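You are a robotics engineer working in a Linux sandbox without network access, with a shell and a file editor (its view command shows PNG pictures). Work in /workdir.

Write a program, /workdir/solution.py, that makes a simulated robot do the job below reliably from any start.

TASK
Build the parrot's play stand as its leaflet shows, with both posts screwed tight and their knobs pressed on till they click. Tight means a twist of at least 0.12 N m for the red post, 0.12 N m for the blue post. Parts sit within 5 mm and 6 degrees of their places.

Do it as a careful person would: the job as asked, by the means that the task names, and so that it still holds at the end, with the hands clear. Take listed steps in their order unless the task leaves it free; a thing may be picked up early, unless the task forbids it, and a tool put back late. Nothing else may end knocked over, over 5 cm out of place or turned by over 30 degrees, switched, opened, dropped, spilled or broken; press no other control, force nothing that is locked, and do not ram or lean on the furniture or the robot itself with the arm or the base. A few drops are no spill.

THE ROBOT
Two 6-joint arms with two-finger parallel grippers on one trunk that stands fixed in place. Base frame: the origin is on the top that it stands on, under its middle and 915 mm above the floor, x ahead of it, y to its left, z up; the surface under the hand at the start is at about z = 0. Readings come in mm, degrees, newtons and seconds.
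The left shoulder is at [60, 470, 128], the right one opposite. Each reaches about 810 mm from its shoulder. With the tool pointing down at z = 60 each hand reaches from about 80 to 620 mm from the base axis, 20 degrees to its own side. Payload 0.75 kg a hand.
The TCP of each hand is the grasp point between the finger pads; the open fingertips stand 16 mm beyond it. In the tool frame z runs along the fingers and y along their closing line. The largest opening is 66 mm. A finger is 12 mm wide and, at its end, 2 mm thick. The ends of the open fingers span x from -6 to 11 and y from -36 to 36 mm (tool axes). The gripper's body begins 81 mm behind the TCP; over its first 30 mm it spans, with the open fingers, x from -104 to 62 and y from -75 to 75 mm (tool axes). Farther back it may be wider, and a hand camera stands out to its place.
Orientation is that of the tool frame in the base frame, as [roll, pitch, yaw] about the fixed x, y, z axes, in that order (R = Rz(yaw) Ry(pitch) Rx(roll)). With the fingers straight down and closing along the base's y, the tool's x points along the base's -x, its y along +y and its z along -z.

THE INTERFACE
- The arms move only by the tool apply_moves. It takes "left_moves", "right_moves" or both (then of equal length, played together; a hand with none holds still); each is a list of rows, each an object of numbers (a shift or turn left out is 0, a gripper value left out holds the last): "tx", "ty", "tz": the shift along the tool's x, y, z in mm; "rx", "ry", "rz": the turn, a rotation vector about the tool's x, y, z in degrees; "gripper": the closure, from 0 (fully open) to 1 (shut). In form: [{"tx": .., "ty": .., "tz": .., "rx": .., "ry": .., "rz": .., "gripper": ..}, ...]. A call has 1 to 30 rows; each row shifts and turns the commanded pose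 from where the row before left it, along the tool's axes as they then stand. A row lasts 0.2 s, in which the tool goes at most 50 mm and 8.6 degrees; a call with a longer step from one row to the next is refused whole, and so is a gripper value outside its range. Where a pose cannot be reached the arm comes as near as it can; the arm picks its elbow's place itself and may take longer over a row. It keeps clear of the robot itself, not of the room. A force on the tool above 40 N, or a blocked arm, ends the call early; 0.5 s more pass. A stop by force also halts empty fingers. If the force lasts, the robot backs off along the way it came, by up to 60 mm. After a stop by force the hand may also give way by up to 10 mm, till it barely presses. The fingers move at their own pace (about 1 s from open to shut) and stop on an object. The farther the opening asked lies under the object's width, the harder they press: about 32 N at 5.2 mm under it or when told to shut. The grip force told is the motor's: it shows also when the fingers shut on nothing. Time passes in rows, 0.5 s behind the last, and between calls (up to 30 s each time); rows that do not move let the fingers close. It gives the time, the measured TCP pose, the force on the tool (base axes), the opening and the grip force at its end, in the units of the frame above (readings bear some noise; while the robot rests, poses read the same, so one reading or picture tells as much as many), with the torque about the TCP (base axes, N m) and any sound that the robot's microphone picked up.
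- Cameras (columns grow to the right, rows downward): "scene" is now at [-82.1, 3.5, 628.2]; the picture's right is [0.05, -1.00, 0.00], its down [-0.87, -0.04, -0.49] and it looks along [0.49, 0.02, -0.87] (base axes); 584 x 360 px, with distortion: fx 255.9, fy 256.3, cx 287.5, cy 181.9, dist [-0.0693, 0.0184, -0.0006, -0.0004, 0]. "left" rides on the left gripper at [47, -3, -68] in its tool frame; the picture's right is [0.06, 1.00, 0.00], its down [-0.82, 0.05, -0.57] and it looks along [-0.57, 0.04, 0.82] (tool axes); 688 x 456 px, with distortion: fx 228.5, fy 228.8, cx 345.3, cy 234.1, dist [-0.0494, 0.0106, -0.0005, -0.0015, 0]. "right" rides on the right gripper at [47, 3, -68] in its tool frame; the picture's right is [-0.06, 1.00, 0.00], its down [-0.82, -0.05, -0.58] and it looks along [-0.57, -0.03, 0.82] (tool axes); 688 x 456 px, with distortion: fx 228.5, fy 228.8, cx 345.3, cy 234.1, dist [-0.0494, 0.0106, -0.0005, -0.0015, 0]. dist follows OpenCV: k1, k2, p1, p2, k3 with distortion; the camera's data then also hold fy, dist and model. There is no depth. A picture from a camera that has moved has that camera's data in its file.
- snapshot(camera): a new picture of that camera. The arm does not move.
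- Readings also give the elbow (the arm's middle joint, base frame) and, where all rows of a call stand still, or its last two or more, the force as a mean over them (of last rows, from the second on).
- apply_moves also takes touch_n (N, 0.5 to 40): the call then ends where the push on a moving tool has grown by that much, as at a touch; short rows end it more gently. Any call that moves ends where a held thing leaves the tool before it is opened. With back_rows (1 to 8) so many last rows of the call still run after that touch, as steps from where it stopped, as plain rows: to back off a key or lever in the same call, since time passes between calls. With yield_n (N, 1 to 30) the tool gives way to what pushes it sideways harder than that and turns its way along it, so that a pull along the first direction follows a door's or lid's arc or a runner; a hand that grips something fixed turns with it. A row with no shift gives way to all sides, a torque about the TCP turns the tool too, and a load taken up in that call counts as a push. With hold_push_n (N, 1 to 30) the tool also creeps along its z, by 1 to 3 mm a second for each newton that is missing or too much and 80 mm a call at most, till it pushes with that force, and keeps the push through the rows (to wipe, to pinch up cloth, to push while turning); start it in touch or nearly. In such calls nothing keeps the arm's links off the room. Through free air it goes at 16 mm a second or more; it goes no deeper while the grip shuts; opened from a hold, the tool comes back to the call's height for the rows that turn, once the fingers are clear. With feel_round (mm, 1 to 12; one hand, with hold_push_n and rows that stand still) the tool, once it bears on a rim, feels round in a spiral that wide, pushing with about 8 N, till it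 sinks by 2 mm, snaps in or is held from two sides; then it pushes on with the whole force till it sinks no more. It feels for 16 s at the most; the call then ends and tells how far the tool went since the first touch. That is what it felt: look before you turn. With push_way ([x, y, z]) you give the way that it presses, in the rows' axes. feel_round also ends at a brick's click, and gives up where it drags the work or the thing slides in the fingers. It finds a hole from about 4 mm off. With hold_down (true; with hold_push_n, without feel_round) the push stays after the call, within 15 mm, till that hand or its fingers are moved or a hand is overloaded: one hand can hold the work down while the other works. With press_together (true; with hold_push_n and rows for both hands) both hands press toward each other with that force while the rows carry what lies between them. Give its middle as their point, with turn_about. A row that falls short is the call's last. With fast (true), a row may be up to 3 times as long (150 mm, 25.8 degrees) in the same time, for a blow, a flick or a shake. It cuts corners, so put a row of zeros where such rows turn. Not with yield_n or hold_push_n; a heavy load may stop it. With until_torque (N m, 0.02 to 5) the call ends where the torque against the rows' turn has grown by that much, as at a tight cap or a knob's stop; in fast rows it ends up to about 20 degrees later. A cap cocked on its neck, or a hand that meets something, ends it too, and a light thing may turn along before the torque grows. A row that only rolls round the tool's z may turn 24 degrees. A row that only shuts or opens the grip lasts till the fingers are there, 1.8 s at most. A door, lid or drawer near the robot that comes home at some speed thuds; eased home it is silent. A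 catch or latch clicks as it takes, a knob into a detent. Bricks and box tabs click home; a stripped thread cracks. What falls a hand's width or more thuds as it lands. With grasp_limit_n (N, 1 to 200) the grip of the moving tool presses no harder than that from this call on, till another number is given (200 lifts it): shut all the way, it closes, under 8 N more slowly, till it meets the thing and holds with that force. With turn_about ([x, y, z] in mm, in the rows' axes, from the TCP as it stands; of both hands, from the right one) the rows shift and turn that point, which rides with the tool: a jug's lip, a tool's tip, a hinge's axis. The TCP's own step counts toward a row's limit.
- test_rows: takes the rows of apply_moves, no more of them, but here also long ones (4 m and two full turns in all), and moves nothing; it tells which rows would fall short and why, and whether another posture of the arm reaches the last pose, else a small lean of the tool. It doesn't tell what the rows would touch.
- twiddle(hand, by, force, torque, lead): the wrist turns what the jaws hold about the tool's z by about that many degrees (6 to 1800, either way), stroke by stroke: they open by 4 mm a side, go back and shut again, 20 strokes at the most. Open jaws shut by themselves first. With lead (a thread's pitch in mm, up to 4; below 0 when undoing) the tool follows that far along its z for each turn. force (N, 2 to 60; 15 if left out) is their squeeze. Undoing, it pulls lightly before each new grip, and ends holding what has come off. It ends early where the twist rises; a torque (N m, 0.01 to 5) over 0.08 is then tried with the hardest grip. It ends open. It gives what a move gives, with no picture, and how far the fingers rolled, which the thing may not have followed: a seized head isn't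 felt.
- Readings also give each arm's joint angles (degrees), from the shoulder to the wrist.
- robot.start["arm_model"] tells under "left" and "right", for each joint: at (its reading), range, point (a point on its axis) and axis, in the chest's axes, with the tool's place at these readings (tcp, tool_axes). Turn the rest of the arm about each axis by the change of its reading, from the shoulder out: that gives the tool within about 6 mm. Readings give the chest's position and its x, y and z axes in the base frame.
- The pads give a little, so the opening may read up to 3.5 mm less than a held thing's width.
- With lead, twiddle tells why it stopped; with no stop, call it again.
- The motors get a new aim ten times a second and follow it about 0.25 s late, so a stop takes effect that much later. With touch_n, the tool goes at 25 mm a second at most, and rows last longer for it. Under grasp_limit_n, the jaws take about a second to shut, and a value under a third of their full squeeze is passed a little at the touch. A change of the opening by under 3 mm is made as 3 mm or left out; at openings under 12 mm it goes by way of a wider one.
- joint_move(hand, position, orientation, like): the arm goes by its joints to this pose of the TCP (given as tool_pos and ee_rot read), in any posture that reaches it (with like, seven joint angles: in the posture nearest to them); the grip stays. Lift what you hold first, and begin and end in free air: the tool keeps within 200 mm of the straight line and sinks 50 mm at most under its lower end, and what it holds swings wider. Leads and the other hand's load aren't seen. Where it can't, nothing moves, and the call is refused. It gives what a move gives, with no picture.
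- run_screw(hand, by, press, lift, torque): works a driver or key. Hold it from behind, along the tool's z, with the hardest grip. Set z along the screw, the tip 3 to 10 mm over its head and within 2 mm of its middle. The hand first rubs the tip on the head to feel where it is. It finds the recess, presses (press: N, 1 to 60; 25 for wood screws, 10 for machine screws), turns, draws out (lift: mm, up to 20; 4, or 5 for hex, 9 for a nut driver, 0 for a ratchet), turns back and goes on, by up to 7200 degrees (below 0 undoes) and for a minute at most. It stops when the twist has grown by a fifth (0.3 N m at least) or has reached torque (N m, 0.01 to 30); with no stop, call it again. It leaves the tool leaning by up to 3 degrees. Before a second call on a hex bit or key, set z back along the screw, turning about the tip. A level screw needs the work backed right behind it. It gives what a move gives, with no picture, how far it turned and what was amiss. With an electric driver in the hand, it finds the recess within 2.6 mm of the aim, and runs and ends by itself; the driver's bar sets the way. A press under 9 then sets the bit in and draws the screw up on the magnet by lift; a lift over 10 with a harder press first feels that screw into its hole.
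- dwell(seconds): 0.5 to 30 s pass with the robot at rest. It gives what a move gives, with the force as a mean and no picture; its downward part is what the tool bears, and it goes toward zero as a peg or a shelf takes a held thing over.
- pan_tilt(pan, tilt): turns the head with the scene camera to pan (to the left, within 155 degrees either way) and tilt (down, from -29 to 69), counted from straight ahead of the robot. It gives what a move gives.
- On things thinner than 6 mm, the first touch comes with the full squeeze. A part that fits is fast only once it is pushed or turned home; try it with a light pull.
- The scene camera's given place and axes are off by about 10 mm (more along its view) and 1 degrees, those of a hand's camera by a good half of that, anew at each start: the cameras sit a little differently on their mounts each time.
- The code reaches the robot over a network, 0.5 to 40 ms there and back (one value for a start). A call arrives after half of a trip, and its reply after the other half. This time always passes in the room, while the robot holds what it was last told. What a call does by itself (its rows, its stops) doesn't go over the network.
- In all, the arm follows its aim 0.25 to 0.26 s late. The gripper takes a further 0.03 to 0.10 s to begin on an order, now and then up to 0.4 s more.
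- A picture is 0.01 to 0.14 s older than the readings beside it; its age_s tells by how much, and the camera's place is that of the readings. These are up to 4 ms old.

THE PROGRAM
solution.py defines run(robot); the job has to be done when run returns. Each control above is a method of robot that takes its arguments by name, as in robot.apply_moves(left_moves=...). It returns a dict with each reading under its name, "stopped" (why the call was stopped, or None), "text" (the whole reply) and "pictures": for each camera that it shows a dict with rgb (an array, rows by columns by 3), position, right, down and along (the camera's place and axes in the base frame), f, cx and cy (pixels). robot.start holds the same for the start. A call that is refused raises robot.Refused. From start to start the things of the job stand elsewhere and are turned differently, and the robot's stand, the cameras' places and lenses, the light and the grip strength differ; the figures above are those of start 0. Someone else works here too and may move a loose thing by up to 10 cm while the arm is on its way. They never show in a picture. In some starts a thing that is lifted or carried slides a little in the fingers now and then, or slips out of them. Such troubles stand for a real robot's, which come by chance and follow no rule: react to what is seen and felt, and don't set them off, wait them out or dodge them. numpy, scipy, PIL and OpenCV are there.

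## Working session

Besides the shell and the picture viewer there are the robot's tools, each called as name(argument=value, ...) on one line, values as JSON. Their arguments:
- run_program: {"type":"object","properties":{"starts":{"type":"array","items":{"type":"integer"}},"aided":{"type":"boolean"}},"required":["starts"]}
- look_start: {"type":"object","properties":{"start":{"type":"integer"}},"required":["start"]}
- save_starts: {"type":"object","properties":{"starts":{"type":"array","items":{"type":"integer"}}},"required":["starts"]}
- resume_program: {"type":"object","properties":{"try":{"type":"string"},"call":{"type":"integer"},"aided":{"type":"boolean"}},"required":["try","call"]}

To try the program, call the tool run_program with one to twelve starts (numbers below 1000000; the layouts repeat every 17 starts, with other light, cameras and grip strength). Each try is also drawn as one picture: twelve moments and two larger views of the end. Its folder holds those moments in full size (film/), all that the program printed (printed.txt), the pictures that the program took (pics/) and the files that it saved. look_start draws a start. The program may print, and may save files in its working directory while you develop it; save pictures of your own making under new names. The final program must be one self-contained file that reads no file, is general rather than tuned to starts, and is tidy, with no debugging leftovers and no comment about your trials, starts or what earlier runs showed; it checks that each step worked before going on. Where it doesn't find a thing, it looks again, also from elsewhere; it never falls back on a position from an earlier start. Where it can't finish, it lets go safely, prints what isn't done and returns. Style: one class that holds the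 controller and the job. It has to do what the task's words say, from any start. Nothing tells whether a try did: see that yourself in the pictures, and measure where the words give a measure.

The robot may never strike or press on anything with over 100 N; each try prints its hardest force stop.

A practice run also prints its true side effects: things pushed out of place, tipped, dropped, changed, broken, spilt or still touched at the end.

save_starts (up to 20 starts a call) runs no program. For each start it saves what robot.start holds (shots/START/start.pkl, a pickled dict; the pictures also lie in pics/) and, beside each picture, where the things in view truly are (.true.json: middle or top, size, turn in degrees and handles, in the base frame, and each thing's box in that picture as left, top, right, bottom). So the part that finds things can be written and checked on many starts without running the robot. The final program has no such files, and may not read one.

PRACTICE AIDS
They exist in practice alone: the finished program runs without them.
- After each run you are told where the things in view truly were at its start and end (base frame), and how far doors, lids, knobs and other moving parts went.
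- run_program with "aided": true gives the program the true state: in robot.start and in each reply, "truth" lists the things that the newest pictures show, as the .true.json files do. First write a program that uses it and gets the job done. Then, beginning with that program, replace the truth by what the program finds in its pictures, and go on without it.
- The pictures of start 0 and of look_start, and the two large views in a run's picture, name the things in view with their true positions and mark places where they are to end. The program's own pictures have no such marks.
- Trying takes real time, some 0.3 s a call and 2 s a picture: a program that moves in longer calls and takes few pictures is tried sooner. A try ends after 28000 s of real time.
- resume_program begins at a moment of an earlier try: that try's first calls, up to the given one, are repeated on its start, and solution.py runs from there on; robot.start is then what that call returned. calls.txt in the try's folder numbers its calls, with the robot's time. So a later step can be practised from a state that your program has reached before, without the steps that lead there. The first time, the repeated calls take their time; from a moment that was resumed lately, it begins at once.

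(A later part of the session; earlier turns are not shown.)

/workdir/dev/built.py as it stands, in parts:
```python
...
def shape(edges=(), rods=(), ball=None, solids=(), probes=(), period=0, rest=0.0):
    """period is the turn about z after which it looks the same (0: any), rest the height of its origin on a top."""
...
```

```bash
cd /workdir && cat src/g_motion.py src/h_survey.py
```

```text
    # ------------------------------------------------------------ room
    # Joint angles in plans are the true ones; as_told() turns them into readings.

    def posture(self, arm):
        return arm.q + arm.errors[:6] + arm.errors[6:] * burdens(arm.hand, arm.q)

    def as_told(self, arm, q):
        return q - arm.errors[:6] - arm.errors[6:] * burdens(arm.hand, q - arm.errors[:6])

    def footing(self, arm):
        return arm.tool.parent.place @ pose(-SHOULDERS[arm.hand])

    def joints_to(self, arm, tools, near=np.zeros(6)):
        return joints_for(arm.hand, inverse(self.footing(arm)) @ tools @ inverse(arm.tool.place), near)

    def arm_spheres(self, arm, q=None, opening=None):
        spheres = arm_spheres(arm.hand, self.posture(arm) if q is None else q, arm.opening if opening is None else opening)
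        spheres[..., :3] = apply(self.footing(arm), spheres[..., :3])
        return spheres

    def room(self, spheres, things):
        """The distance of each sphere from the things and the surroundings, as far as it matters."""
        least = np.minimum(spheres[..., 2] - spheres[..., 3], 35.0)
        for form, place in [(thing.form, self.where(thing)) for thing in things] + [(form, np.eye(4)) for form in SURROUNDINGS]:
            points = apply(inverse(place), spheres[..., :3])
            near = (np.abs(points - form.middle) < form.half + spheres[..., 3:] + 35).all(-1)
            if near.any():
                distances = np.min([distance_to(solid, points[near]) for solid in form.solids], 0)
                least[near] = np.minimum(least[near], distances - spheres[near][:, 3])
        return least

    def clearances(self, arm, q, opening=None, with_load=True, with_other=True):
        """How far each sphere of the arm, and of what it holds, keeps from everything else at these postures."""
        spheres = self.arm_spheres(arm, q, opening)
        floors = np.zeros(spheres.shape[-2])
        floors[FINGERS:] = TRAY_RIM
        floors[:-LIMBS] += TALLEST_PART * self.surveying
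        if arm.held and with_load:
            tools = self.footing(arm) @ links(arm.hand, q)[0]
            spheres = np.concatenate([spheres, moved_spheres(tools @ arm.held.place, arm.held.form.beads)], -2)
            floors = np.r_[floors, np.full(len(arm.held.form.beads), TRAY_FLOOR)]
        least = np.minimum(self.room(spheres, [thing for thing in self.known() if thing is not arm.held]),
                           spheres[..., 2] - spheres[..., 3] - floors)
        return np.minimum(least, sphere_gaps(spheres, self.other_arms(arm.hand))) if with_other else least

    def rate(self, arm, tools, opening, with_other=False):
        """Costs and joint angles for a stack of ways, each a list of tool poses; the cost is infinite where one fails."""
        q = self.joints_to(arm, tools)
        spare = leeway(q - arm.errors[:6]).min(-1)
        fine = (spare > 0) & (np.abs(q[..., 4]).min(-1) > 10) & (np.abs(np.diff(q, axis=-2, prepend=q[..., :1, :])).max((-1, -2)) < 45)
        costs = np.full(fine.shape, np.inf)
        if fine.any():
            clear = np.concatenate([self.clearances(arm, some, opening, False, with_other).min(-2)
                                    for some in np.array_split(q[fine], fine.sum() // 100 + 1)])
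            groups = np.stack([group.min(-1) for group in np.split(clear, [TIPS, FINGERS], -1)], -1)
            costs[fine] = np.where((groups > [-1.5, 0, 2]).all(-1), 0, np.inf) + (
                3 * (np.maximum(1 - groups / [4, 9, 20], 0) ** 2).sum(-1) + np.maximum(12 - spare[fine], 0) / 8
                + np.maximum(np.abs(q[fine][:, 0, 3]) - 20, 0) / 60 + np.abs(q[fine][:, 0, 5]) / 400
                + np.maximum(30 - np.abs(q[fine][:, 0, 4]), 0) / 20)
        return costs, q

    def plan(self, arm, goal, margin=30.0):
        """A chain of postures that leads the arm to the goal with room to spare, or None."""
        start = self.posture(arm)
        ends = np.array([start, goal])
        at_ends = self.clearances(arm, ends).min(-1)

        def free(a, b):
            q = np.linspace(a, b, int(np.abs((b - a) * LEVERS).sum() / 25) + 2)
            away = np.abs((q[:, None] - ends) * LEVERS).sum(-1)
            return (self.clearances(arm, q).min(-1) >= np.minimum((at_ends - 0.5 + 0.1 * away).min(1), margin)).all()

        if free(start, goal):
            return [start, goal]
        chance = np.random.default_rng(0)
        for boldness in (0.3, 0.6, 1.2):
            vias = []
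            for end, other in (ends, ends[::-1]):
                tool = links(arm.hand, end)[0]
                raised = joints_for(arm.hand, np.array([shifted(tool, (Z - back * tool[:3, 2]) * rise / (1 + back))
                                                        for back in (0, 3) for rise in (30, 70, 120, 180)]), end)
                drawn = end + chance.normal(size=(24, 6)) * [15, 15, 25, 15, 40, 40] * boldness + [0, -35 * boldness, 0, 0, 0, 0]
                drawn += (other - end) * chance.uniform(0, 0.4, (24, 1))
                vias.append([end] + [via for via in np.vstack([raised, drawn]) if leeway(via - arm.errors[:6]) > 0 and free(end, via)])
            chains = sorted(([start, a, b, goal] for a in vias[0] for b in vias[1]),
                            key=lambda chain: length(np.diff(chain, axis=0) * LEVERS).sum())
            for chain in chains[:40] + chains[40::6]:
                if free(chain[1], chain[2]):
                    return chain
        return None

    # ------------------------------------------------------------ moving

    def rows_to(self, arm, aims):
        """The rows that take the commanded pose through the aims."""
        rows = []
        for aim in aims:
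            step = gap(arm.aim, aim)
            for part in between(arm.aim, aim, int(max(length(step[:3]) / 49, length(step[3:]) / 8.5)) + 1):
                step = gap(np.eye(4), inverse(arm.aim) @ part)
                rows.append(dict(zip(('tx', 'ty', 'tz', 'rx', 'ry', 'rz'), step.tolist()), gripper=arm.closure))
                arm.aim = part
        return rows

    def command(self, arm, aims, **options):
        """Moves the commanded pose through the aims, and tells why the robot stopped early if it did."""
        for first in range(0, len(aims), 24):
            rows = self.rows_to(arm, aims[first:first + 24])
            for some in (rows[:30], rows[30:]):
                if some and self.note(self.robot.apply_moves(**{arm.hand + '_moves': some}, **options))['stopped']:
                    self.guess_aim(arm)
                    return self.reading['stopped']
        return None

    def guess_aim(self, arm):
        """After a stop, or a skill of the robot's own, the commanded pose is only roughly known."""
        arm.aim, arm.aim_known = links(arm.hand, self.ahead(arm, arm.q)[0])[0], False

    def reset_aim(self, arm):
        """Tells the arm outright to stay where it is, so that rows count from a known pose again."""
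        self.guess_aim(arm)
        try:
            self.note(self.robot.joint_move(hand=arm.hand, position=arm.aim[:3, 3].tolist(),
                                            orientation=Rotation.from_matrix(arm.aim[:3, :3]).as_euler('xyz', degrees=True).tolist(),
                                            like=list(self.reading[arm.hand + '_joint angles'])))
            arm.aim_known = True
        except self.robot.Refused as refusal:
            self.report('refused', refusal)

    def ahead(self, arm, told, lead=np.zeros(6)):
        """The command that brings the joints to these angles, and the terms of which their trail is made up.

        lead is 1 or -1 for a joint that is moving, and 0 for one that is to stay.
        """
        load = burdens(arm.hand, told)
        terms = np.c_[load, lead, lead * np.abs(load)]
        return told + (arm.trail * terms).sum(1), terms

    def track(self, arm, postures, free=True, **options):
        """Leads the arm through the postures; in free air, it learns from where it ends how its joints trail."""
        aims, before, lead = [], arm.q, np.zeros(6)
        for q in postures:
            told = self.as_told(arm, q)
            lead = np.clip(lead + (told - before) / 0.12, -1, 1)
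            aim, terms = self.ahead(arm, told, lead)
            aims.append(aim)
            before = told
        arm.lead = lead
        stopped = self.command(arm, links(arm.hand, np.array(aims))[0], **options)
        if free and arm.aim_known and abs(told[4]) > 15:
            linked = (arm.trail_covariance @ terms[..., None])[..., 0]
            gains = linked / ((linked * terms).sum(1) + (0.18 + 0.6 * (1 - np.abs(lead))) ** 2)[:, None]
            arm.trail += gains * np.clip(told - arm.q, -0.6, 0.6)[:, None]
            arm.trail_covariance += (0.03 * TRAIL_SPREAD[:, None]) ** 2 * np.eye(3) - gains[:, :, None] * linked[:, None]
        return stopped

    def travel(self, arm, goal):
        """Takes the arm to a posture by a clear way."""
        if not arm.aim_known:
            self.reset_aim(arm)
        chain = self.plan(arm, goal) or self.plan(arm, goal, 12.0)
        if not chain:
            raise Trouble(f'the {arm.hand} arm finds no clear way')
        dense = np.vstack([np.linspace(a, b, 20, endpoint=False) for a, b in zip(chain, chain[1:])] + [goal])
        tools = links(arm.hand, dense)[0]
        steps = np.max([length(np.diff(tools[:, :3, 3], axis=0)) / 42, length(turn_of(inverse(tools[:-1]) @ tools[1:])) / 7.5,
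                        np.abs(np.diff(dense, axis=0)).max(1) / 8], 0)
        clock = np.r_[0, np.cumsum(steps + 1e-9)]
        count = int(clock[-1]) + 1
        times = np.interp(np.arange(1, count + 4), [0, 1, count + 0.01, count + 2], [0, min(0.5, clock[-1] / 3), max(clock[-1] - 0.7, clock[-1] * 2 / 3), clock[-1]])
        self.expect_free(self.track(arm, np.array([np.interp(times, clock, joint) for joint in dense.T]).T))

    def expect_free(self, stopped):
        if stopped:
            raise Trouble(stopped)

    def glide(self, arm, tool, pace=15.0, **options):
        """Moves the tool along a straight line, by pace a row."""
        here = self.where(arm.tool)
        step = gap(here, tool)
        count = int(max(length(step[:3]), 4 * length(step[3:])) / pace) + 1
        q = self.joints_to(arm, between(here, tool, count), self.posture(arm))
        if leeway(q - arm.errors[:6]).min() < -2.5:
            raise Trouble(f'the {arm.hand} arm cannot reach')
        return self.track(arm, np.vstack([q, q[-1]]), **options)

    def creep(self, arm, change):
        """Turns some joints a little and leaves the others stuck, in calls so short that the aim hardly scatters."""
        lead = np.sign(change)
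        aim = joints_for(arm.hand, arm.aim, arm.q)
        goal = np.where((lead == 0) | (lead == arm.lead), aim + change, self.ahead(arm, arm.q + change, lead)[0])
        arm.lead = np.where(lead == 0, arm.lead, lead)
        step = gap(arm.aim, links(arm.hand, goal)[0])
        for q in np.linspace(aim, goal, int((length(step[:3]) + 3 * length(step[3:])) / 2.2) + 2)[1:]:
            self.expect_free(self.command(arm, [links(arm.hand, q)[0]]))

    def grip(self, arm, opening, **options):
        arm.closure = float(np.clip(1 - opening / OPEN, 0, 1))
        self.command(arm, [arm.aim], **options)

    def park(self, arm):
        rest = np.array([8 * np.sign(SHOULDERS[arm.hand][1]), -32, 100, 0, 92, 0])
        if np.abs(self.posture(arm) - rest).max() > 5:
            self.travel(arm, rest)

    def take_post(self, arm, tools, costs):
        """Takes a hand to the cheapest of the poses that it can get to, and tells whether there was one."""
        more, q = self.rate(arm, tools[:, None], arm.opening, with_other=True)
        costs = np.nan_to_num(costs + more + np.abs(q[:, 0, 5]) / 200, nan=np.inf)
        for k in [k for k in np.argsort(costs)[:60] if costs[k] < np.inf and self.clearances(arm, q[k]).min() > 14][:6]:
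            if self.plan(arm, q[k, 0]):
                self.travel(arm, q[k, 0])
                return True
        return False

    def view(self, arm, point, distance=350.0, way=Z):
        """Points a hand's camera at a point from about the given way, and takes a picture."""
        eye = arm.camera.place[:3, 3]
        tools = (pose(point) @ ANY_YAW[:, None] @ about(1, np.array([0, -15, -30.0])) @ DOWN
                 @ pose(-eye - distance * unit([-0.27, 0, 1]))).reshape(-1, 4, 4)
        if self.take_post(arm, tools, angle_between(apply(tools, eye[None])[:, 0] - point, way) / 15):
            return self.take_picture(arm.hand)
        return None

    def watch(self, arm, points):
        """Posts a hand's camera where it best adds to what the other hand's camera sees of the points."""
        def sharpness(cameras, spheres):
            sights = apply(inverse(cameras), points)
            seen = (np.abs(sights[..., :2]) < sights[..., 2:] * [1.2, 0.85]).all(-1) & np.array(
                [~behind_spheres(spheres, camera[:3, 3], points) for camera in cameras])
            ways = unit(points - cameras[:, None, :3, 3])[..., :2]
            return (np.eye(2) - 0.95 * ways[..., None] * ways[..., None, :]) * (seen / length(sights) ** 2)[..., None, None]

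        worker, eye = self.other(arm), arm.camera.place[:3, 3]
        spheres = np.vstack([moved_spheres(self.where(thing), thing.form.beads) for thing in self.known() if thing is not self.base])
        spheres = spheres[sphere_gaps(spheres, np.c_[points, np.zeros(len(points))]) > 25]
        tools = (pose(points.mean(0)) @ ANY_YAW[:, None, None] @ about(1, np.array([-38, -25, -10.0]))[:, None] @ DOWN
                 @ pose(-eye - np.outer((130, 170, 230, 320), unit([-0.57, 0, 1])))).reshape(-1, 4, 4)
        both = (sharpness(self.where(worker.camera)[None], spheres) + np.eye(2) / 900 ** 2
                + sharpness(tools @ arm.camera.place, np.vstack([spheres, self.arm_spheres(worker)])))
        return self.take_post(arm, tools, np.linalg.eigvalsh(both).min((1, 2)) ** -0.5 / 25)

    # ------------------------------------------------------------ finding the parts

    def survey(self):
        """Finds every part, and learns how each arm and camera lies to its readings."""
        for arm in self.arms.values():
            self.take_picture(arm.hand, self.robot.start['pictures'][arm.hand])
            self.park(arm)
        picture = self.take_picture('scene')
        self.find('scene', picture, self.base, floor=0, slack=0.1)
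        for name, thing in self.things.items():
            if name.split()[0] in HUES:
                self.find('scene', picture, thing)
        for hand, spots in SURVEY_SPOTS.items():
            for count, spot in enumerate(spots):
                picture = self.view(self.arms[hand], np.array([*spot, 0.0]), 370)
                if count == 0:
                    self.find(hand, picture, self.base, floor=0, afresh=False)
                self.look(hand, picture)
                for thing in self.things.values():
                    if thing.place is None:
                        self.find(hand, picture, thing, np.clip(spot + np.array([[-170], [170]]), *WORK_AREA))
            self.park(self.arms[hand])
        self.surveying = False
```

```bash
cd /workdir && cat src/i_handling.py dev/hooks.py dev/core.py dev/build.py dev/o.sh dev/ov.py solution.py dev/offline.py
```

```text
    # ------------------------------------------------------------ handling

    def other(self, arm):
        return self.arms[HANDS[arm.hand == 'left']]

    def tool_for(self, arm, node, place):
        return place if node is arm.tool else place @ inverse(node.place)

    def miss(self, node, goal):
        """How far the tool, or the foot of a thing, lies to the side of a goal at the worst, and how far above it."""
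        half = node.form.half if hasattr(node, 'form') else np.full(3, 10.0)
        corners = lattice(BOTH, BOTH, [0]) * half
        shifts = apply(self.where(node), corners) - apply(goal, corners)
        return length(shifts[:, :2]).max(), shifts[:, 2].mean()

    def steer(self, arm, node, goal, within, tries=4):
        """Brings a node, the tool or what it holds, to the pose that goal() gives, with a look before each step."""
        for attempt in range(tries + 1):
            self.look(arm.hand)
            aside, above = self.miss(node, goal())
            tilt = length(gap(self.where(node), goal())[3:])
            self.report('  miss', gap(self.where(node), goal()), round(aside, 2))
            if aside < within and abs(above) < max(within, 1.5) and tilt < max(within, 1.5) or attempt == tries:
                return aside
            self.expect_free(self.glide(arm, self.tool_for(arm, node, goal()), 6.0))

    def choose(self, thing, start, end, rise, hands=HANDS):
        """The best way to take a thing at start and to lower it to end from so high: arm, hold, and turn at either end."""
        best, style = Record(cost=np.inf), STYLES[thing.kind]
        holds = style.turns @ style.holds[:, None]
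        taken = start @ holds
        for arm in map(self.arms.get, hands):
            costs, _ = self.rate(arm, np.stack([taken @ pose(-style.back * Z), taken, shifted(taken, 30 * Z)], 2), style.opening)
            usable = np.flatnonzero(costs.min(1) < np.inf)
            led = shifted(end, np.linspace(rise, 0, int(rise / 45) + 2)[:, None] * Z) @ holds[usable, :, None]
            more, _ = self.rate(arm, np.concatenate([led, led[:, :, -1:] @ pose(-style.back * Z)], 2), style.width + 12)
            for kind, row in zip(usable, more):
                cost = style.costs[kind] + costs[kind].min() + row.min()
                if cost < best.cost:
                    best = Record(cost=cost, arm=arm, hold=style.holds[kind], first=style.turns[costs[kind].argmin()],
                                  last=style.turns[row.argmin()])
        return best

    def reach(self, arm, tool):
        q = self.joints_to(arm, tool)
        if leeway(q - arm.errors[:6]) < -2.5:
            raise Trouble(f'the {arm.hand} arm cannot reach')
        self.travel(arm, q)

    def take(self, thing, way):
        """Picks a thing up."""
        arm, style = way.arm, STYLES[thing.kind]
        self.park(self.other(arm))
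        arm.closure = 1 - style.opening / OPEN

        def hold(back=0.0):
            return self.where(thing) @ way.first @ way.hold @ pose(-back * Z)

        self.reach(arm, hold(style.back))
        self.steer(arm, arm.tool, lambda: hold(style.back), 4.0, 2)
        self.expect_free(self.glide(arm, hold(), 8.0))
        self.steer(arm, arm.tool, hold, 1.5, 2)
        self.grip(arm, 0, grasp_limit_n=style.squeeze)
        self.report('gripped', thing.name, arm.opening, self.reading[arm.hand + '_finger_force'])
        if not -5 < arm.opening - style.width < 3:
            raise Trouble(f'the fingers have missed the {thing.name}')
        self.put(thing, inverse(self.where(arm.tool)) @ self.where(thing) @ way.first, (1.5, 1.5, 1.5, 1.5, 1.5, 1.5), arm.tool)
        arm.held = thing
        self.expect_free(self.glide(arm, shifted(self.where(arm.tool), 30 * Z), 10.0))
        self.look(arm.hand)
        self.report('in hand', gap(inverse(way.hold), thing.place))

    def let_go(self, arm, opening, parent=None):
        thing, arm.held = arm.held, None
        if thing:
            place = self.where(thing) if parent is None else inverse(self.where(parent)) @ self.where(thing)
            self.put(thing, place, (1.5, 1.5, 1.5, 1.5, 1.5, 1.5), parent)
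        self.grip(arm, opening)

    def back_off(self, arm, distance):
        self.expect_free(self.glide(arm, self.where(arm.tool) @ pose(-distance * Z)))

    def look_both(self, arm):
        """Looks with a hand's camera, and with the other one if it is watching."""
        for hand in [arm.hand] + [self.other(arm).hand] * self.watching:
            self.look(hand)

    def after_contact(self, arm):
        self.loosen(self.base, (0.5, 0.5, 0, 0, 0, 0.2))
        self.allow_slip(arm, 0.7)
        self.look_both(arm)

    def landing(self, arm, goal):
        """How the held thing would lie to goal if the shoulder joint alone lowered it there.

        errors holds the sideways misses of its ends and its tilt, rates how each joint changes them; height is how
        far it still is above, and climbs how each joint changes that.
        """
        place, slopes = self.locate(arm.held)
        joints, ends = slopes[:, arm.at[:6]], STYLES[arm.held.kind].ends
        misses = apply(place, ends) - apply(goal, ends)
        shifts = np.array([joints[:3] + cross(joints[3:].T, end).T for end in apply(place, ends)])
        errors, rates = np.r_[misses[:, :2].ravel(), gap(goal, place)[3:5]], np.vstack([*shifts[:, :2], joints[3:5]])
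        height, climbs = misses[:, 2].mean(), shifts[:, 2].mean(0)
        return Record(errors=errors - rates[:, 1] * height / climbs[1], rates=rates - np.outer(rates[:, 1], climbs / climbs[1]),
                      height=height, climbs=climbs)

    def aim_finely(self, arm, goal, within):
        """Moves as few joints as will do till the held thing, just above goal(), is bound to land on it."""
        weights = 1 / np.array([0.3, 0.3, 0.3, 0.3, 0.8, 0.8, 1.5])
        for attempt in range(9):
            now = self.landing(arm, goal())
            aside = length(now.errors[:4].reshape(2, 2)).max()
            self.report('  aim', now.errors, now.height, aside)
            if not 0.7 < now.height < 9 or aside > 5:
                self.expect_free(self.glide(arm, self.tool_for(arm, arm.held, shifted(goal(), 5 * Z)), 5.0))
            elif aside < within * (1 + attempt / 12) and length(now.errors[4:]) < 2 or attempt == 8:
                break
            else:
                errors, rates = np.r_[now.errors, now.height - 4] * weights, np.vstack([now.rates, now.climbs]) * weights[:, None]
                best = (np.inf, None)
                for bits in range(1, 64):
                    used = (bits >> np.arange(6) & 1) * 1.0
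                    change = -np.linalg.solve((rates * used).T @ (rates * used) + 0.4 * np.eye(6), (rates * used).T @ errors)
                    cost = ((errors + rates @ change) ** 2).sum() + 0.4 * change @ change + ((rates * used * STEP_SCATTER) ** 2).sum()
                    if cost < best[0] and length(rates[:4] @ change) > 0.3 * length(errors[:4]):
                        best = (cost, change)
                if best[1] is None:
                    break
                q0 = arm.q
                self.creep(arm, best[1])
                self.report('     want', best[1], 'got', arm.q - q0)
            self.look_both(arm)
        return self.landing(arm, goal())

    def pass_rim(self, arm, seat, rim, within):
        """Lowers the held thing past a rim; seat(height) gives its pose that high over its seat."""
        for attempt in range(10):
            aside = 0.25 * np.sqrt(attempt) * turn(137 * attempt * Z) @ X
            now = self.aim_finely(arm, lambda: shifted(seat(rim), aside), within)
            self.creep(arm, -(now.height + 4.5) / now.climbs[1] * np.eye(6)[1])
            self.after_contact(arm)
            self.report('rim', rim, gap(seat(rim), self.where(arm.held)))
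            if self.landing(arm, seat(rim)).height < -2:
                return
            self.expect_free(self.glide(arm, shifted(self.where(arm.tool), 8 * Z), 4.0))
            self.expect_free(self.glide(arm, self.tool_for(arm, arm.held, seat(rim + 5)), 4.0))
            self.look_both(arm)
        raise Trouble(f'the {arm.held.name} does not go in')

    def fit(self, thing, goal):
        """Takes a part and lowers it to goal, a pose in the frame of the base."""
        style = STYLES[thing.kind]
        way = self.choose(thing, self.where(thing), self.where(self.base) @ goal, style.rims[0] + 10)
        self.report('way', thing.name, way.cost, way.arm.hand, way.hold[:3, 3])
        self.way = way
        self.take(thing, way)
        self.bring(thing, goal, way)

    def bring(self, thing, goal, way):
        style, arm = STYLES[thing.kind], way.arm

        def seat(height):
            return shifted(self.where(self.base) @ goal @ way.last, height * Z)

        self.reach(arm, self.tool_for(arm, thing, seat(style.rims[0] + 14)))
        self.allow_slip(arm, 1)
        self.look(arm.hand)
        self.checkpoint('hover')
        self.lower(thing, goal, way)

    def lower(self, thing, goal, way):
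        style, arm = STYLES[thing.kind], way.arm

        def seat(height):
            return shifted(self.where(self.base) @ goal @ way.last, height * Z)

        self.watching = style.within[-1] < 1 and self.watch(self.other(arm), apply(seat(style.rims[-1] + 3), style.ends))
        self.look_both(arm)
        for rim, within in zip(style.rims, style.within):
            self.pass_rim(arm, seat, rim, within)
        for height in np.linspace(rim - 5, style.rest - 2, int(rim / 45) + 2)[1:]:
            self.expect_free(self.glide(arm, self.tool_for(arm, thing, seat(height)), 5.0, free=False))
            self.after_contact(arm)
            self.report('down', gap(seat(0), self.where(thing)))
        self.let_go(arm, min(style.width + 16, OPEN), self.base)
        self.back_off(arm, style.back)
        self.look_both(arm)
        self.watching = False
        self.report('left at', gap(seat(0), self.where(thing)))
"""Dev wrapper: logs calls, saves overlays and checkpoints."""
from core import *
import built,traceback
class Spy:
    def __init__(s,robot,B): s.r=robot;s.B=B;s.start=robot.start;s.Refused=robot.Refused;s.calls=0;s.last=robot.start;s.truth=robot.start.get('truth')
    def __getattr__(s,name):
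        f=getattr(s.r,name)
        def g(**kw):
            s.calls+=1;r=f(**kw)
            if r.get('truth'): s.truth=r['truth']
            if name not in('snapshot','test_rows'):
                s.last=r;extra=[l for l in r['text'].split('\n') if l and not l.startswith(('left_','right_','clock','chest','head')) and 'joints allow' not in l]
                if extra: s.B.report('   TEXT',name,' | '.join(extra))
            return r
        return g
class Dev(PlayStandBuilder):
    keep=True
    def __init__(s,robot,resume=None):
        s.out=open('out.txt','w');s.t0=time.time();s.n=0;s.moves=[];s.verbose=True
        os.makedirs('ov',exist_ok=True);os.makedirs('lk',exist_ok=True);os.makedirs('cp',exist_ok=True)
        if resume:
            d=pickle.load(open(resume,'rb'));s.__dict__.update(d['state']);s.robot=Spy(robot,s);s.robot.calls=d['calls'];s.reading=robot.start
            for n,f in kit().items(): s.things[n].form=f
        else: super().__init__(Spy(robot,s))
    def report(s,*w):
        print('%4d %5.0f'%(s.robot.calls,s.reading.get('clock',0)),*[round(x,2) if isinstance(x,float) else x for x in w],file=s.out,flush=True)
    def dump(s,path,picture):
        forms={t.name:t.form for t in s.things.values()}
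        for t in s.things.values(): t.form=None
        st={k:v for k,v in s.__dict__.items() if k not in('out','robot','t0','reading','moves','lastdata')}
        pickle.dump(dict(state=st,pic=s.lastdata,free=np.packbits(picture.free),truth=s.robot.truth),open(path,'wb'))
        for t in s.things.values(): t.form=forms[t.name]
    def take_picture(s,name,data=None):
        s.lastdata=data or s.robot.snapshot(camera=name)['pictures'][name];s.lastname=name
        return super().take_picture(name,s.lastdata)
    def checkpoint(s,tag=''):
        st={k:v for k,v in s.__dict__.items() if k not in('out','robot','t0','reading','moves','lastdata')}
        pickle.dump(dict(state=st,calls=s.robot.calls),open('cp/%d.pkl'%s.robot.calls,'wb'));s.report('CHECKPOINT',tag,'real %.0f'%(time.time()-s.t0))
    def look(s,name,picture=None):
        cam=s.cameras[name];picture=picture or s.take_picture(name);p0=s.where(cam)
        if s.keep: s.dump('lk/%d.pkl'%s.robot.calls,picture)
        super().look(name,picture)
        if s.verbose: s.report('  look',name,gap(p0,s.where(cam)),' '.join('%s:%d/%d'%(t.name[0]+t.name.split()[-1][0],100*t.share,t.shown) for t in s.known() if t.shown>(5 if s.verbose==2 else 20) and (s.verbose==2 or t is s.base or t.parent or t.share<.4)))
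        cv2.imwrite('ov/%04d_%s.jpg'%(s.robot.calls,name),overlay(s,picture,name,1.5,label='%d %s'%(s.robot.calls,name)),[cv2.IMWRITE_JPEG_QUALITY,90])
        return picture
    def track(s,arm,postures,free=True,**o):
        q0=arm.q.copy();r=super().track(arm,postures,free,**o)
        s.moves.append((arm.hand,q0,[s.as_told(arm,q) for q in postures[-4:]],arm.q.copy(),free,r,len(postures),s.robot.calls))
        return r
    def errors(s):
        if not s.robot.truth: return
        TR=truth_poses(s.robot.truth);o=[]
        for t in s.known():
            c=[v for k,v in TR.items() if k==t.name or t.name[-1].isdigit() and k[:3]==t.name[:3]]
            if c: P=s.where(t);Q=min(c,key=lambda Q:length(Q[:3,3]-P[:3,3]));o.append('%s %s'%(t.name,(P[:3,3]-Q[:3,3]).round().astype(int)))
        s.report('ERR',' '.join(o))
    def guarded(s,f):
        try: f()
        except Exception: s.report(traceback.format_exc());print(traceback.format_exc()[-400:])
        pickle.dump(s.moves,open('moves.pkl','wb'));s.report('END real %.0f'%(time.time()-s.t0))
import sys,os,pickle,json,time
sys.path.insert(0,'/workdir/dev')
if not os.environ.get('NOBUILD'):
    from build import build; build()
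from built import *
np.set_printoptions(precision=2,suppress=True,linewidth=170)
def overlay(B,pic,name,scale=1.5,crop=None,label=None):
    im=cv2.resize(np.clip(pic.rgb,0,255).astype(np.uint8)[:,:,::-1],None,fx=scale,fy=scale,interpolation=cv2.INTER_CUBIC)
    sp=np.vstack([B.arm_spheres(a) for h,a in B.arms.items() if h!=name])
    if B.known():
        m=visible_marks(pic,[(t.form,B.where(t)) for t in B.known()],sp)
        if len(m.points):
            g=np.maximum(0.4*length(m.slopes),1);off,f=find_edges(pic,m,2*g)
            for p,ok in zip(m.pixels,f&(np.abs(off)<1.1*g)):
                cv2.circle(im,tuple(np.rint(((p+.5)*scale-.5)*16).astype(int)),15,(0,255,0) if ok else (255,0,255),-1,cv2.LINE_AA,4)
    if crop: im=im[int(crop[1]*scale):int(crop[3]*scale),int(crop[0]*scale):int(crop[2]*scale)].copy()
    if label: cv2.putText(im,label,(5,20),0,0.6,(0,255,255),2)
    return im
def tile(ims,cols,out='/workdir/dev/c.png'):
    h=max(i.shape[0] for i in ims);w=max(i.shape[1] for i in ims)
    ims=[cv2.copyMakeBorder(i,0,h-i.shape[0],0,w-i.shape[1],0) for i in ims]
    while len(ims)%cols: ims.append(ims[0]*0)
    cv2.imwrite(out,np.vstack([np.hstack(ims[i:i+cols]) for i in range(0,len(ims),cols)]))
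def truth_poses(truth):
    out={};n={}
    for t in truth:
        k=t['name'].replace('play stand ','').replace(' chew','').replace('ladder ','').replace('treat ','');x,y,z=t['centre']
        if k in('side','rung','cup'): n[k]=n.get(k,0)+1;k+=' %d'%n[k]
        out[k]=flat(x,y,12.3 if 'rung' in k else t['foot_top_z'][0],t['yaw']+(90 if 'rung' in k else 0))
    return out
import glob
def build():
    s=''.join(open(f).read() for f in sorted(glob.glob('/workdir/src/[a-z]_*.py')))
    open('/workdir/dev/built.py','w').write(s)
    return s
if __name__=='__main__': build()
#!/bin/bash
# o.sh [from-pattern] : tail of latest out.txt
d=$(ls -d /workdir/runs/* | tail -1); echo $d
if [ -n "$1" ]; then sed -n "/$1/,\$p" $d/out.txt; else cat $d/out.txt; fi | cut -c1-${2:-190}
import sys,glob,cv2,numpy as np,os
os.environ['NOBUILD']='1'
sys.path.insert(0,'/workdir/dev')
from core import tile
d=sys.argv[1] if not sys.argv[1].isdigit() or len(sys.argv[1])==3 and sys.argv[1][0]=='0' and False else None
a=sys.argv[1:]
run=sorted(glob.glob('/workdir/runs/*'))[-1]
if '_' in a[0]: run='/workdir/runs/'+a.pop(0)
crop=None;sc=0.7
ims=[]
for x in a:
    if x.startswith('c='): crop=[int(v) for v in x[2:].split(',')];continue
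    if x.startswith('s='): sc=float(x[2:]);continue
    for f in sorted(glob.glob(run+'/ov/%04d_*.jpg'%int(x))):
        im=cv2.imread(f)
        if crop: im=im[crop[1]:crop[3],crop[0]:crop[2]].copy();cv2.putText(im,x,(5,20),0,0.6,(0,255,255),2)
        ims.append(cv2.resize(im,None,fx=sc,fy=sc,interpolation=cv2.INTER_AREA if sc<1 else cv2.INTER_CUBIC))
tile(ims,max(1,min(len(ims),int(1500/ims[0].shape[1]))))
import sys; sys.path.insert(0,'/workdir/dev')
from hooks import *
def run(robot):
    B=Dev(robot)
    def job():
        B.verbose=False;B.survey();B.errors();B.checkpoint('survey');B.verbose=True
        for n in ('red post','blue post'):
            B.fit(B.things[n],seats()[n]);B.checkpoint(n)
            B.report([(t['name'],t['centre'],t['tilt']) for t in B.robot.truth if n in t['name']])
    B.guarded(job)
from core import *
class Fake:
    def __init__(s,n):
        s.start=pickle.load(open('/workdir/shots/%d/start.pkl'%n,'rb'))
def world(n):
    B=PlayStandBuilder(Fake(n));B.surveying=False
    tr={}
    for cam in ('scene','left','right'):
        for t in json.load(open('/workdir/shots/%d/pics/000_%s.true.json'%(n,cam)))['things']: tr[(t['name'],*t['centre'])]=t
    for k,P in truth_poses(list(tr.values())).items(): B.put(B.things[k],P,np.zeros(6))
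    for a in B.arms.values(): a.q=np.array([8*np.sign(SHOULDERS[a.hand][1]),-32,100,0,92,0.])
    return B
if __name__=='__main__':
  for n in map(int,sys.argv[1:]):
    B=world(n);print('start',n,B.where(B.base)[:2,3],round(yaw_of(B.where(B.base))))
    for name,seat in seats().items():
        t=B.things[name];st=STYLES[t.kind];S=B.where(B.base)@seat;t0=time.time();o=''
        for h in HANDS:
            w=B.choose(t,st,[shifted(S,(st.entry+(35 if t.kind=='ring' else 10))*Z),S],[h])
            if w.cost<np.inf:
                a=w.arm;T=S@w.last@w.hold
                o+=' | %s %.1f hold %s lean %.0f q %s'%(h[0],w.cost,w.hold[:3,3].round(),angle_between(w.hold[:3,2],-Z),B.joints_to(a,T).round().astype(int))
        print('  %-11s'%name,o,'%.1fs'%(time.time()-t0))
        B.put(t,seat,np.zeros(6),B.base)
```

View /workdir/start0/pics/000_scene.png

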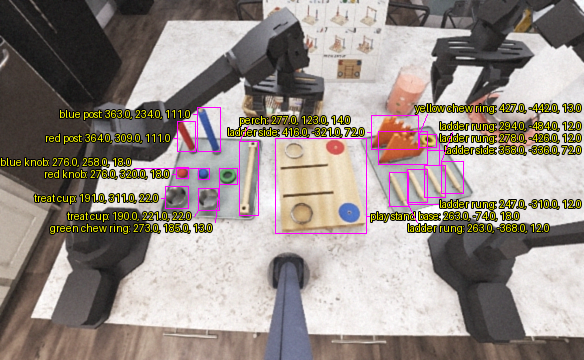

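```bash
cd /workdir && ls runs/029_start1 runs/029_start1/cp runs/029_start1/film; dev/o.sh "" 170 | grep -v look | tail -70; cat shots/1/pics/000_scene.true.json | head -c 1800
```

```text
runs/029_start1:
calls.txt
cp
film
film.png
lk
moves.pkl
out.txt
ov
pics
printed.txt
solution.py

runs/029_start1/cp:
138.pkl
15.pkl
25.pkl
58.pkl
74.pkl

runs/029_start1/film:
00_0s.png
01_8s.png
02_22s.png
03_35s.png
04_49s.png
05_61s.png
06_72s.png
07_87s.png
08_104s.png
09_116s.png
10_129s.png
11_140s.png
/workdir/runs/029_start1
   5     8   cand base scene 0.98 [250. -84.] 0.92 297
   5     8   cand red post scene 0.83 [322. 308.] 0.89 57
   5     8   cand blue post scene 0.83 [322. 234.] 0.95 54
   5     8   cand red knob scene 1.0 [242. 324.] 1.0 17
   5     8   cand blue knob scene 1.0 [242. 264.] 1.0 17
   5     8   cand yellow ring scene 0.92 [ 392. -482.] 0.95 24
   5     8   cand green ring scene 1.0 [236. 188.] 1.0 32
   7    12   cand base left 0.82 [ 292. -114.] 0.89 363
   7    12   cand perch left 0.82 [244. 126.] 0.7 178
   7    12   cand perch left 0.68 [294. 126.] 0.47 147
   7    12   cand perch left 0.64 [276. 126.] 0.52 161
   7    12   cand perch left 0.59 [330. 126.] 0.34 124
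   9    15   cand cup 1 left 0.96 [170. 320.] 0.78 65
   9    15   cand cup 2 left 0.94 [166. 232.] 0.8 55
  12    22   cand base right 0.79 [ 272. -116.] 0.92 379
  12    22   cand side 1 right 0.68 [ 356. -360.] 0.66 162
  12    22   cand side 1 right 0.64 [ 356. -342.] 0.12 149
  12    22   cand side 1 right 0.6 [ 416. -354.] 0.75 169
  12    22   cand side 1 right 0.59 [ 386. -304.] 0.07 120
  12    22   cand side 2 right 0.67 [ 356. -360.] 0.67 162
  12    22   cand rung 1 right 1.0 [ 250. -326.] 0.98 87
  14    26   cand rung 2 right 1.0 [ 274. -442.] 0.99 86
  14    26   cand rung 3 right 1.0 [ 286. -500.] 0.99 86
  14    26   cand rung 4 right 1.0 [ 266. -382.] 0.98 85
  15    28 ERR base [-4  4  0] red post [-8  5  0] blue post [-9  4  0] red knob [-10   3   0] blue knob [-9  3  0] yellow ring [3 6 0] green ring [-8  3  0] perch [-7  3
  15    28 CHECKPOINT survey real 27
  15    28 way red post 1.23 left [-0.92  0.   55.07]
  17    35   miss [ 1.67 -1.66  2.12  0.31 -0.64  0.91] 2.43
  19    37   miss [ 0.8  -0.01  0.42 -0.02  0.17  0.5 ] 0.9
  20    39 gripped red post 19.4 28.8
  22    41 in hand [-0.45 -0.1   0.4  -0.25 -0.6  -0.13]
  25    52 CHECKPOINT hover real 55
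  28    56   aim [-2.    5.85 -2.    5.85  0.56 -0.58] 13.01 6.18
  31    57   aim [0.29 1.11 0.29 1.11 0.24 0.01] 3.33 1.15
  33    59      want [-0.   -0.   -0.    0.41 -0.45 -0.39] got [-0.1  0.  -0.1  0.  -0.9 -0.1]
  35    59   aim [-0.22 -1.36 -0.22 -1.36 -0.59 -0.42] 6.65 1.38
  38    62      want [-0.   -0.   -0.   -0.44  0.64  0.38] got [ 0.   0.2  0.  -0.4  0.3  0.3]
  40    62   aim [ 0.02 -0.91  0.02 -0.91 -0.25 -0.2 ] 4.35 0.91
  42    63      want [-0.   -0.   -0.   -0.    0.44  0.43] got [ 0.   0.  -0.1  0.4  0.8  0.5]
  44    63   aim [-0.28  0.14 -0.28  0.14  0.71 -0.49] 2.21 0.31
  51    67 rim 14.0 [-0.34  0.26 -3.26  1.09 -0.36 -0.57]
  54    69 down [ 0.33 -0.38  6.63 -0.27  0.01 -0.32]
  58    72 left at [ 0.38 -0.64  6.48 -0.05  0.01 -0.34]
  58    72 CHECKPOINT red post real 88
  58    72 [('red post', [338.0, 18.0, 121.0], 0)]
  58    72 way blue post 1.28 left [-0.26  0.   55.19]
  62    83   miss [ 0.81 -0.87 -1.68 -0.08  0.73  0.32] 1.24
  64    85   miss [-0.3  -1.61  0.95 -0.04 -0.2   0.25] 1.69
  66    86   miss [ 0.22 -1.42  1.58 -0.23 -0.18  0.24] 1.52
  68    87   miss [ 0.18 -0.98  1.35 -0.19 -0.15  0.19] 1.07
  69    88 gripped blue post 20.3 29.0
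  71    90 in hand [-1.78 -0.   -1.18 -0.06 -0.46 -0.26]
  74    99 CHECKPOINT hover real 118
  77   102   aim [-2.9   1.75 -2.9   1.75  0.74  0.74] 14.67 3.39
  80   104   aim [-0.99  0.53 -0.99  0.53  0.13 -0.02] 6.06 1.12
  82   106      want [-0.    0.25 -0.    0.59 -0.31 -0.  ] got [ 0.   0.3  0.1  0.9 -0.2 -0.5]
  84   106   aim [ 0.32  0.33  0.32  0.33  0.2  -0.39] 3.73 0.46
  85   107      want [-0.   -0.   -0.   -0.   -0.   -0.55] got [ 0.   0.   0.1  0.5 -0.4 -0.7]
  87   107   aim [ 0.49 -0.27  0.49 -0.27 -0.11 -0.42] 3.74 0.56
  89   108      want [-0.   -0.   -0.   -0.3   0.15 -0.  ] got [ 0.   0.   0.2 -0.7  0.1  0.1]
  91   108   aim [-0.98  0.27 -0.98  0.27 -0.02  0.25] 1.14 1.02
 108   121      want [-0.   -0.16 -0.    0.57 -0.22 -0.  ] got [ 0.1 -0.1  0.   0.  -0.3  0.5]
 110   121   aim [ 0.21  0.09  0.21  0.09 -0.35 -0.25] 3.96 0.23
 131   136 rim 14.0 [ 0.5   0.35 -6.77 -0.1   0.18 -0.49]
 134   137 down [ 0.29 -0.03  7.49 -0.02  0.1  -0.13]
 138   140 left at [ 0.39 -0.05  7.07 -0.08  0.13 -0.13]
 138   140 CHECKPOINT blue post real 181
 138   140 [('blue post', [339.0, -197.0, 121.0], 0)]
 138   140 END real 181
{"time_s": 0.0, "things": [{"name": "play stand base", "centre": [267.0, -90.0, 18.0], "size": [280.0, 220.0, 35.0], "yaw": -90.0, "tilt": 0, "foot_top_z": [0.0, 35.0], "box": [244, 203, 369, 297]}, {"name": "ladder side", "centre": [362.0, -366.0, 72.0], "size": [8.0, 140.0, 134.0], "yaw": 8.0, "tilt": 0, "foot_top_z": [5.0, 139.0], "box": [367, 177, 416, 212]}, {"name": "ladder side", "centre": [421.0, -357.0, 72.0], "size": [8.0, 140.0, 134.0], "yaw": 8.0, "tilt": 0, "foot_top_z": [5.0, 139.0], "box": [358, 161, 405, 196]}, {"name": "ladder rung", "centre": [255.0, -327.0, 12.0], "size": [15.0, 15.0, 110.0], "yaw": -82.0, "tilt": 90, "foot_top_z":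 [4.0, 21.0], "box": [379, 221, 403, 258]}, {"name": "ladder rung", "centre": [264.0, -387.0, 12.0], "size": [15.0, 15.0, 110.0], "yaw": -82.0, "tilt": 90, "foot_top_z": [4.0, 21.0], "box": [398, 216, 423, 252]}, {"name": "ladder rung", "centre": [273.0, -446.0, 12.0], "size": [15.0, 15.0, 110.0], "yaw": -82.0, "tilt": 90, "foot_top_z": [4.0, 21.0], "box": [416, 211, 442, 247]}, {"name": "ladder rung", "centre": [281.0, -505.0, 12.0], "size": [15.0, 15.0, 110.0], "yaw": -82.0, "tilt": 90, "foot_top_z": [4.0, 21.0], "box": [434, 206, 461, 240]}, {"name": "treat cup", "centre": [181.0, 324.0, 22.0], "size": [56.0, 56.0, 35.0], "yaw": -91.0, "tilt": 0, "foot_top_z": [5.0, 40.0], "box": [108, 281, 139, 310]}, {"name": "treat cup", "centre": [179.0, 234.0, 22.0], "size": [56.0, 56.0, 35.0], "yaw": -91.0, "tilt": 0, "foot_top_z": [5.0, 40.0], "box": [149, 279, 178, 306]}, {"name": "yellow chew ring", "centre": [419.0, -479.0, 13.0], "size": [48.0, 48.0, 16.0], "yaw": -82.0, "tilt": 0, "foot_top_z": [5.0, 21.0], "box": [409, 178, 426, 193]}, {"name": "green chew ring", "centre": [262.0, 197.0, 13.0], "size": [48.0, 48.0, 16.0], "ya
```

View /workdir/runs/029_start1/film.png

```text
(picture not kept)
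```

```bash
cd /workdir && sed -n 1,200p runs/023_start1/solution.py; ls runs; cat runs/023_start1/out.txt | grep -v look | cut -c1-200 | tail -40
```

```text
import sys; sys.path.insert(0,'/workdir/dev')
from hooks import *
def run(robot):
    B=Dev(robot,'/workdir/runs/021_start1/cp/83.pkl')
    def job():
        post=B.things['red post'];hole=lambda h: B.where(B.base)@pose((-POST_X,POST_Y,BASE_TOP+h));a=B.arms['left']
        B.verbose=False
        def st(tag):
            r=B.reading
            B.report(tag,'q6',a.q[5],'trail',(joints_for('left',a.aim,a.q)-a.q)[5],'Tz',r['left_torque'][2],r['left_opening'],r['left_finger_force'],'base',[(t['centre'][:2],t['yaw']) for t in B.robot.truth if 'base' in t['name']],[(t['centre'][2],t['yaw']) for t in B.robot.truth if 'red post' in t['name']])
        def roll(by,step=23,**o):
            n=int(abs(by)/step-1e-6)+1;B.note(B.robot.apply_moves(left_moves=[dict(rz=by/n)]*n,**o));a.aim=a.aim@about(2,by)
            if B.reading['stopped']: B.guess_aim(a)
        roll(-250);B.grip(a,0,grasp_limit_n=200);st('shut')
        for tq in (0.05,0.08,0.08):
            roll(60,5,until_torque=tq);st('until %s'%tq)
        B.grip(a,40);st('open');B.grip(a,0);st('shut')
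        for tq in (0.15,0.2,0.25):
            roll(30,4,until_torque=tq);st('until %s'%tq)
            B.grip(a,40);st('open');B.grip(a,0);st('shut')
        for j in range(6):
            roll(6,3);st('roll')
        B.grip(a,40);st('open')
    B.guarded(job)
002_start1
003_start1
004_start1
005_start2
005_start3
005_start4
005_start7
006_start2
007_start2
008_start2
009_start2
010_start1
011_start1
012_start1
013_start1
014_start1
015_start1
016_start1
017_start1
018_start1
019_start1
020_start1
021_start1
022_start1
023_start1
024_start1
025_start1
026_start1
027_start1
028_start1
029_start1
  85   107 shut q6 -102.2 trail -0.05 Tz -0.05 20.5 28.7 base [([267.0, -89.0], -90.0)] [(115.0, -61.0)]
  86   107    TEXT apply_moves stopped in row 9 (left hand): the torque grew by the amount asked; the commanded pose is now the measured one
  86   112 until 0.05 q6 -60.7 trail 0.0 Tz -0.16 20.5 28.9 base [([267.0, -89.0], -90.0)] [(115.0, -102.0)]
  87   112    TEXT apply_moves stopped in row 3 (left hand): the torque grew by the amount asked; the commanded pose is now the measured one
  87   113 until 0.08 q6 -55.1 trail 0.0 Tz -0.22 20.5 29.0 base [([267.0, -89.0], -90.0)] [(115.0, -108.0)]
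  88   113    TEXT apply_moves stopped in row 3 (left hand): the torque grew by the amount asked; the commanded pose is now the measured one
  88   114 until 0.08 q6 -51.4 trail -0.0 Tz -0.28 20.5 28.9 base [([267.0, -89.0], -90.0)] [(115.0, -114.0)]
  89   115 open q6 -52.2 trail 0.8 Tz -0.07 40.6 0.1 base [([267.0, -89.0], -90.0)] [(115.0, -114.0)]
  90   116 shut q6 -52.3 trail 0.9 Tz 0.03 20.5 28.8 base [([267.0, -89.0], -90.0)] [(115.0, -114.0)]
  91   116    TEXT apply_moves stopped in row 3 (left hand): the torque grew by the amount asked; the commanded pose is now the measured one
  91   117 until 0.15 q6 -44.9 trail -0.0 Tz -0.25 20.5 29.0 base [([267.0, -89.0], -90.0)] [(115.0, -117.0)]
  92   118 open q6 -45.2 trail 0.3 Tz -0.04 40.6 0.1 base [([267.0, -89.0], -90.0)] [(115.0, -117.0)]
  93   119 shut q6 -45.5 trail 0.6 Tz -0.12 20.5 28.6 base [([267.0, -89.0], -90.0)] [(115.0, -117.0)]
  94   119    TEXT apply_moves stopped in row 3 (left hand): the torque grew by the amount asked; the commanded pose is now the measured one
  94   121 until 0.2 q6 -38.1 trail 0.0 Tz -0.17 20.4 29.1 base [([267.0, -89.0], -90.0)] [(115.0, -120.0)]
  95   122 open q6 -38.5 trail 0.4 Tz -0.06 40.4 0.1 base [([267.0, -89.0], -90.0)] [(115.0, -120.0)]
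  96   123 shut q6 -38.8 trail 0.7 Tz -0.13 20.5 29.2 base [([267.0, -89.0], -90.0)] [(115.0, -120.0)]
  97   126 until 0.25 q6 -9.5 trail 1.4 Tz 0.24 20.6 29.4 base [([267.0, -89.0], -90.0)] [(115.0, -120.0)]
  98   127 open q6 -9.2 trail 1.1 Tz 0.1 39.6 0.1 base [([267.0, -89.0], -90.0)] [(115.0, -120.0)]
  99   128 shut q6 -8.9 trail 0.8 Tz 0.07 20.6 28.8 base [([267.0, -89.0], -90.0)] [(115.0, -120.0)]
 100   129 roll q6 -3.6 trail 1.5 Tz 0.18 20.5 29.1 base [([267.0, -89.0], -90.0)] [(115.0, -120.0)]
 101   130 roll q6 2.6 trail 1.3 Tz 0.27 20.5 29.4 base [([267.0, -89.0], -90.0)] [(115.0, -120.0)]
 102   130 roll q6 8.4 trail 1.5 Tz 0.31 20.5 28.8 base [([267.0, -89.0], -90.0)] [(115.0, -120.0)]
 103   132 roll q6 14.4 trail 1.5 Tz 0.27 20.6 29.2 base [([267.0, -89.0], -90.0)] [(115.0, -120.0)]
 104   132 roll q6 20.5 trail 1.4 Tz 0.18 20.5 29.1 base [([267.0, -89.0], -90.0)] [(115.0, -120.0)]
 105   133 roll q6 26.0 trail 1.9 Tz 0.29 20.5 28.6 base [([267.0, -89.0], -90.0)] [(115.0, -120.0)]
 106   134 open q6 27.0 trail 0.9 Tz 0.07 40.6 0.1 base [([267.0, -89.0], -90.0)] [(115.0, -120.0)]
 106   134 END real 27
```

```bash
cd /workdir && python3 - <<'E'
import cv2,numpy as np
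ims=[cv2.imread('shots/%d/pics/000_%s.png'%(n,c)) for n,c in((12,'scene'),(4,'scene'))]
a=np.hstack([cv2.resize(i,None,fx=1.3,fy=1.3,interpolation=cv2.INTER_CUBIC) for i in ims])
b=np.hstack([cv2.imread('shots/%d/pics/000_%s.png'%(n,c)) for n,c in((12,'left'),(12,'right'))])
b=cv2.copyMakeBorder(b,0,0,0,a.shape[1]-b.shape[1],0)
cv2.imwrite('dev/c.png',np.vstack([a,b]))
E
ls runs/029_start1/ov | tr '\n' ' '
```

```text
0007_left.jpg 0009_left.jpg 0012_right.jpg 0014_right.jpg 0017_left.jpg 0019_left.jpg 0022_left.jpg 0025_left.jpg 0027_left.jpg 0028_right.jpg 0030_left.jpg 0031_right.jpg 0034_left.jpg 0035_right.jpg 0039_left.jpg 0040_right.jpg 0043_left.jpg 0044_right.jpg 0050_left.jpg 0051_right.jpg 0053_left.jpg 0054_right.jpg 0057_left.jpg 0058_right.jpg 0062_left.jpg 0064_left.jpg 0066_left.jpg 0068_left.jpg 0071_left.jpg 0074_left.jpg 0076_left.jpg 0077_right.jpg 0079_left.jpg 0080_right.jpg 0083_left.jpg 0084_right.jpg 0086_left.jpg 0087_right.jpg 0090_left.jpg 0091_right.jpg 0109_left.jpg 0110_right.jpg 0130_left.jpg 0131_right.jpg 0133_left.jpg 0134_right.jpg 0137_left.jpg 0138_right.jpg 
```

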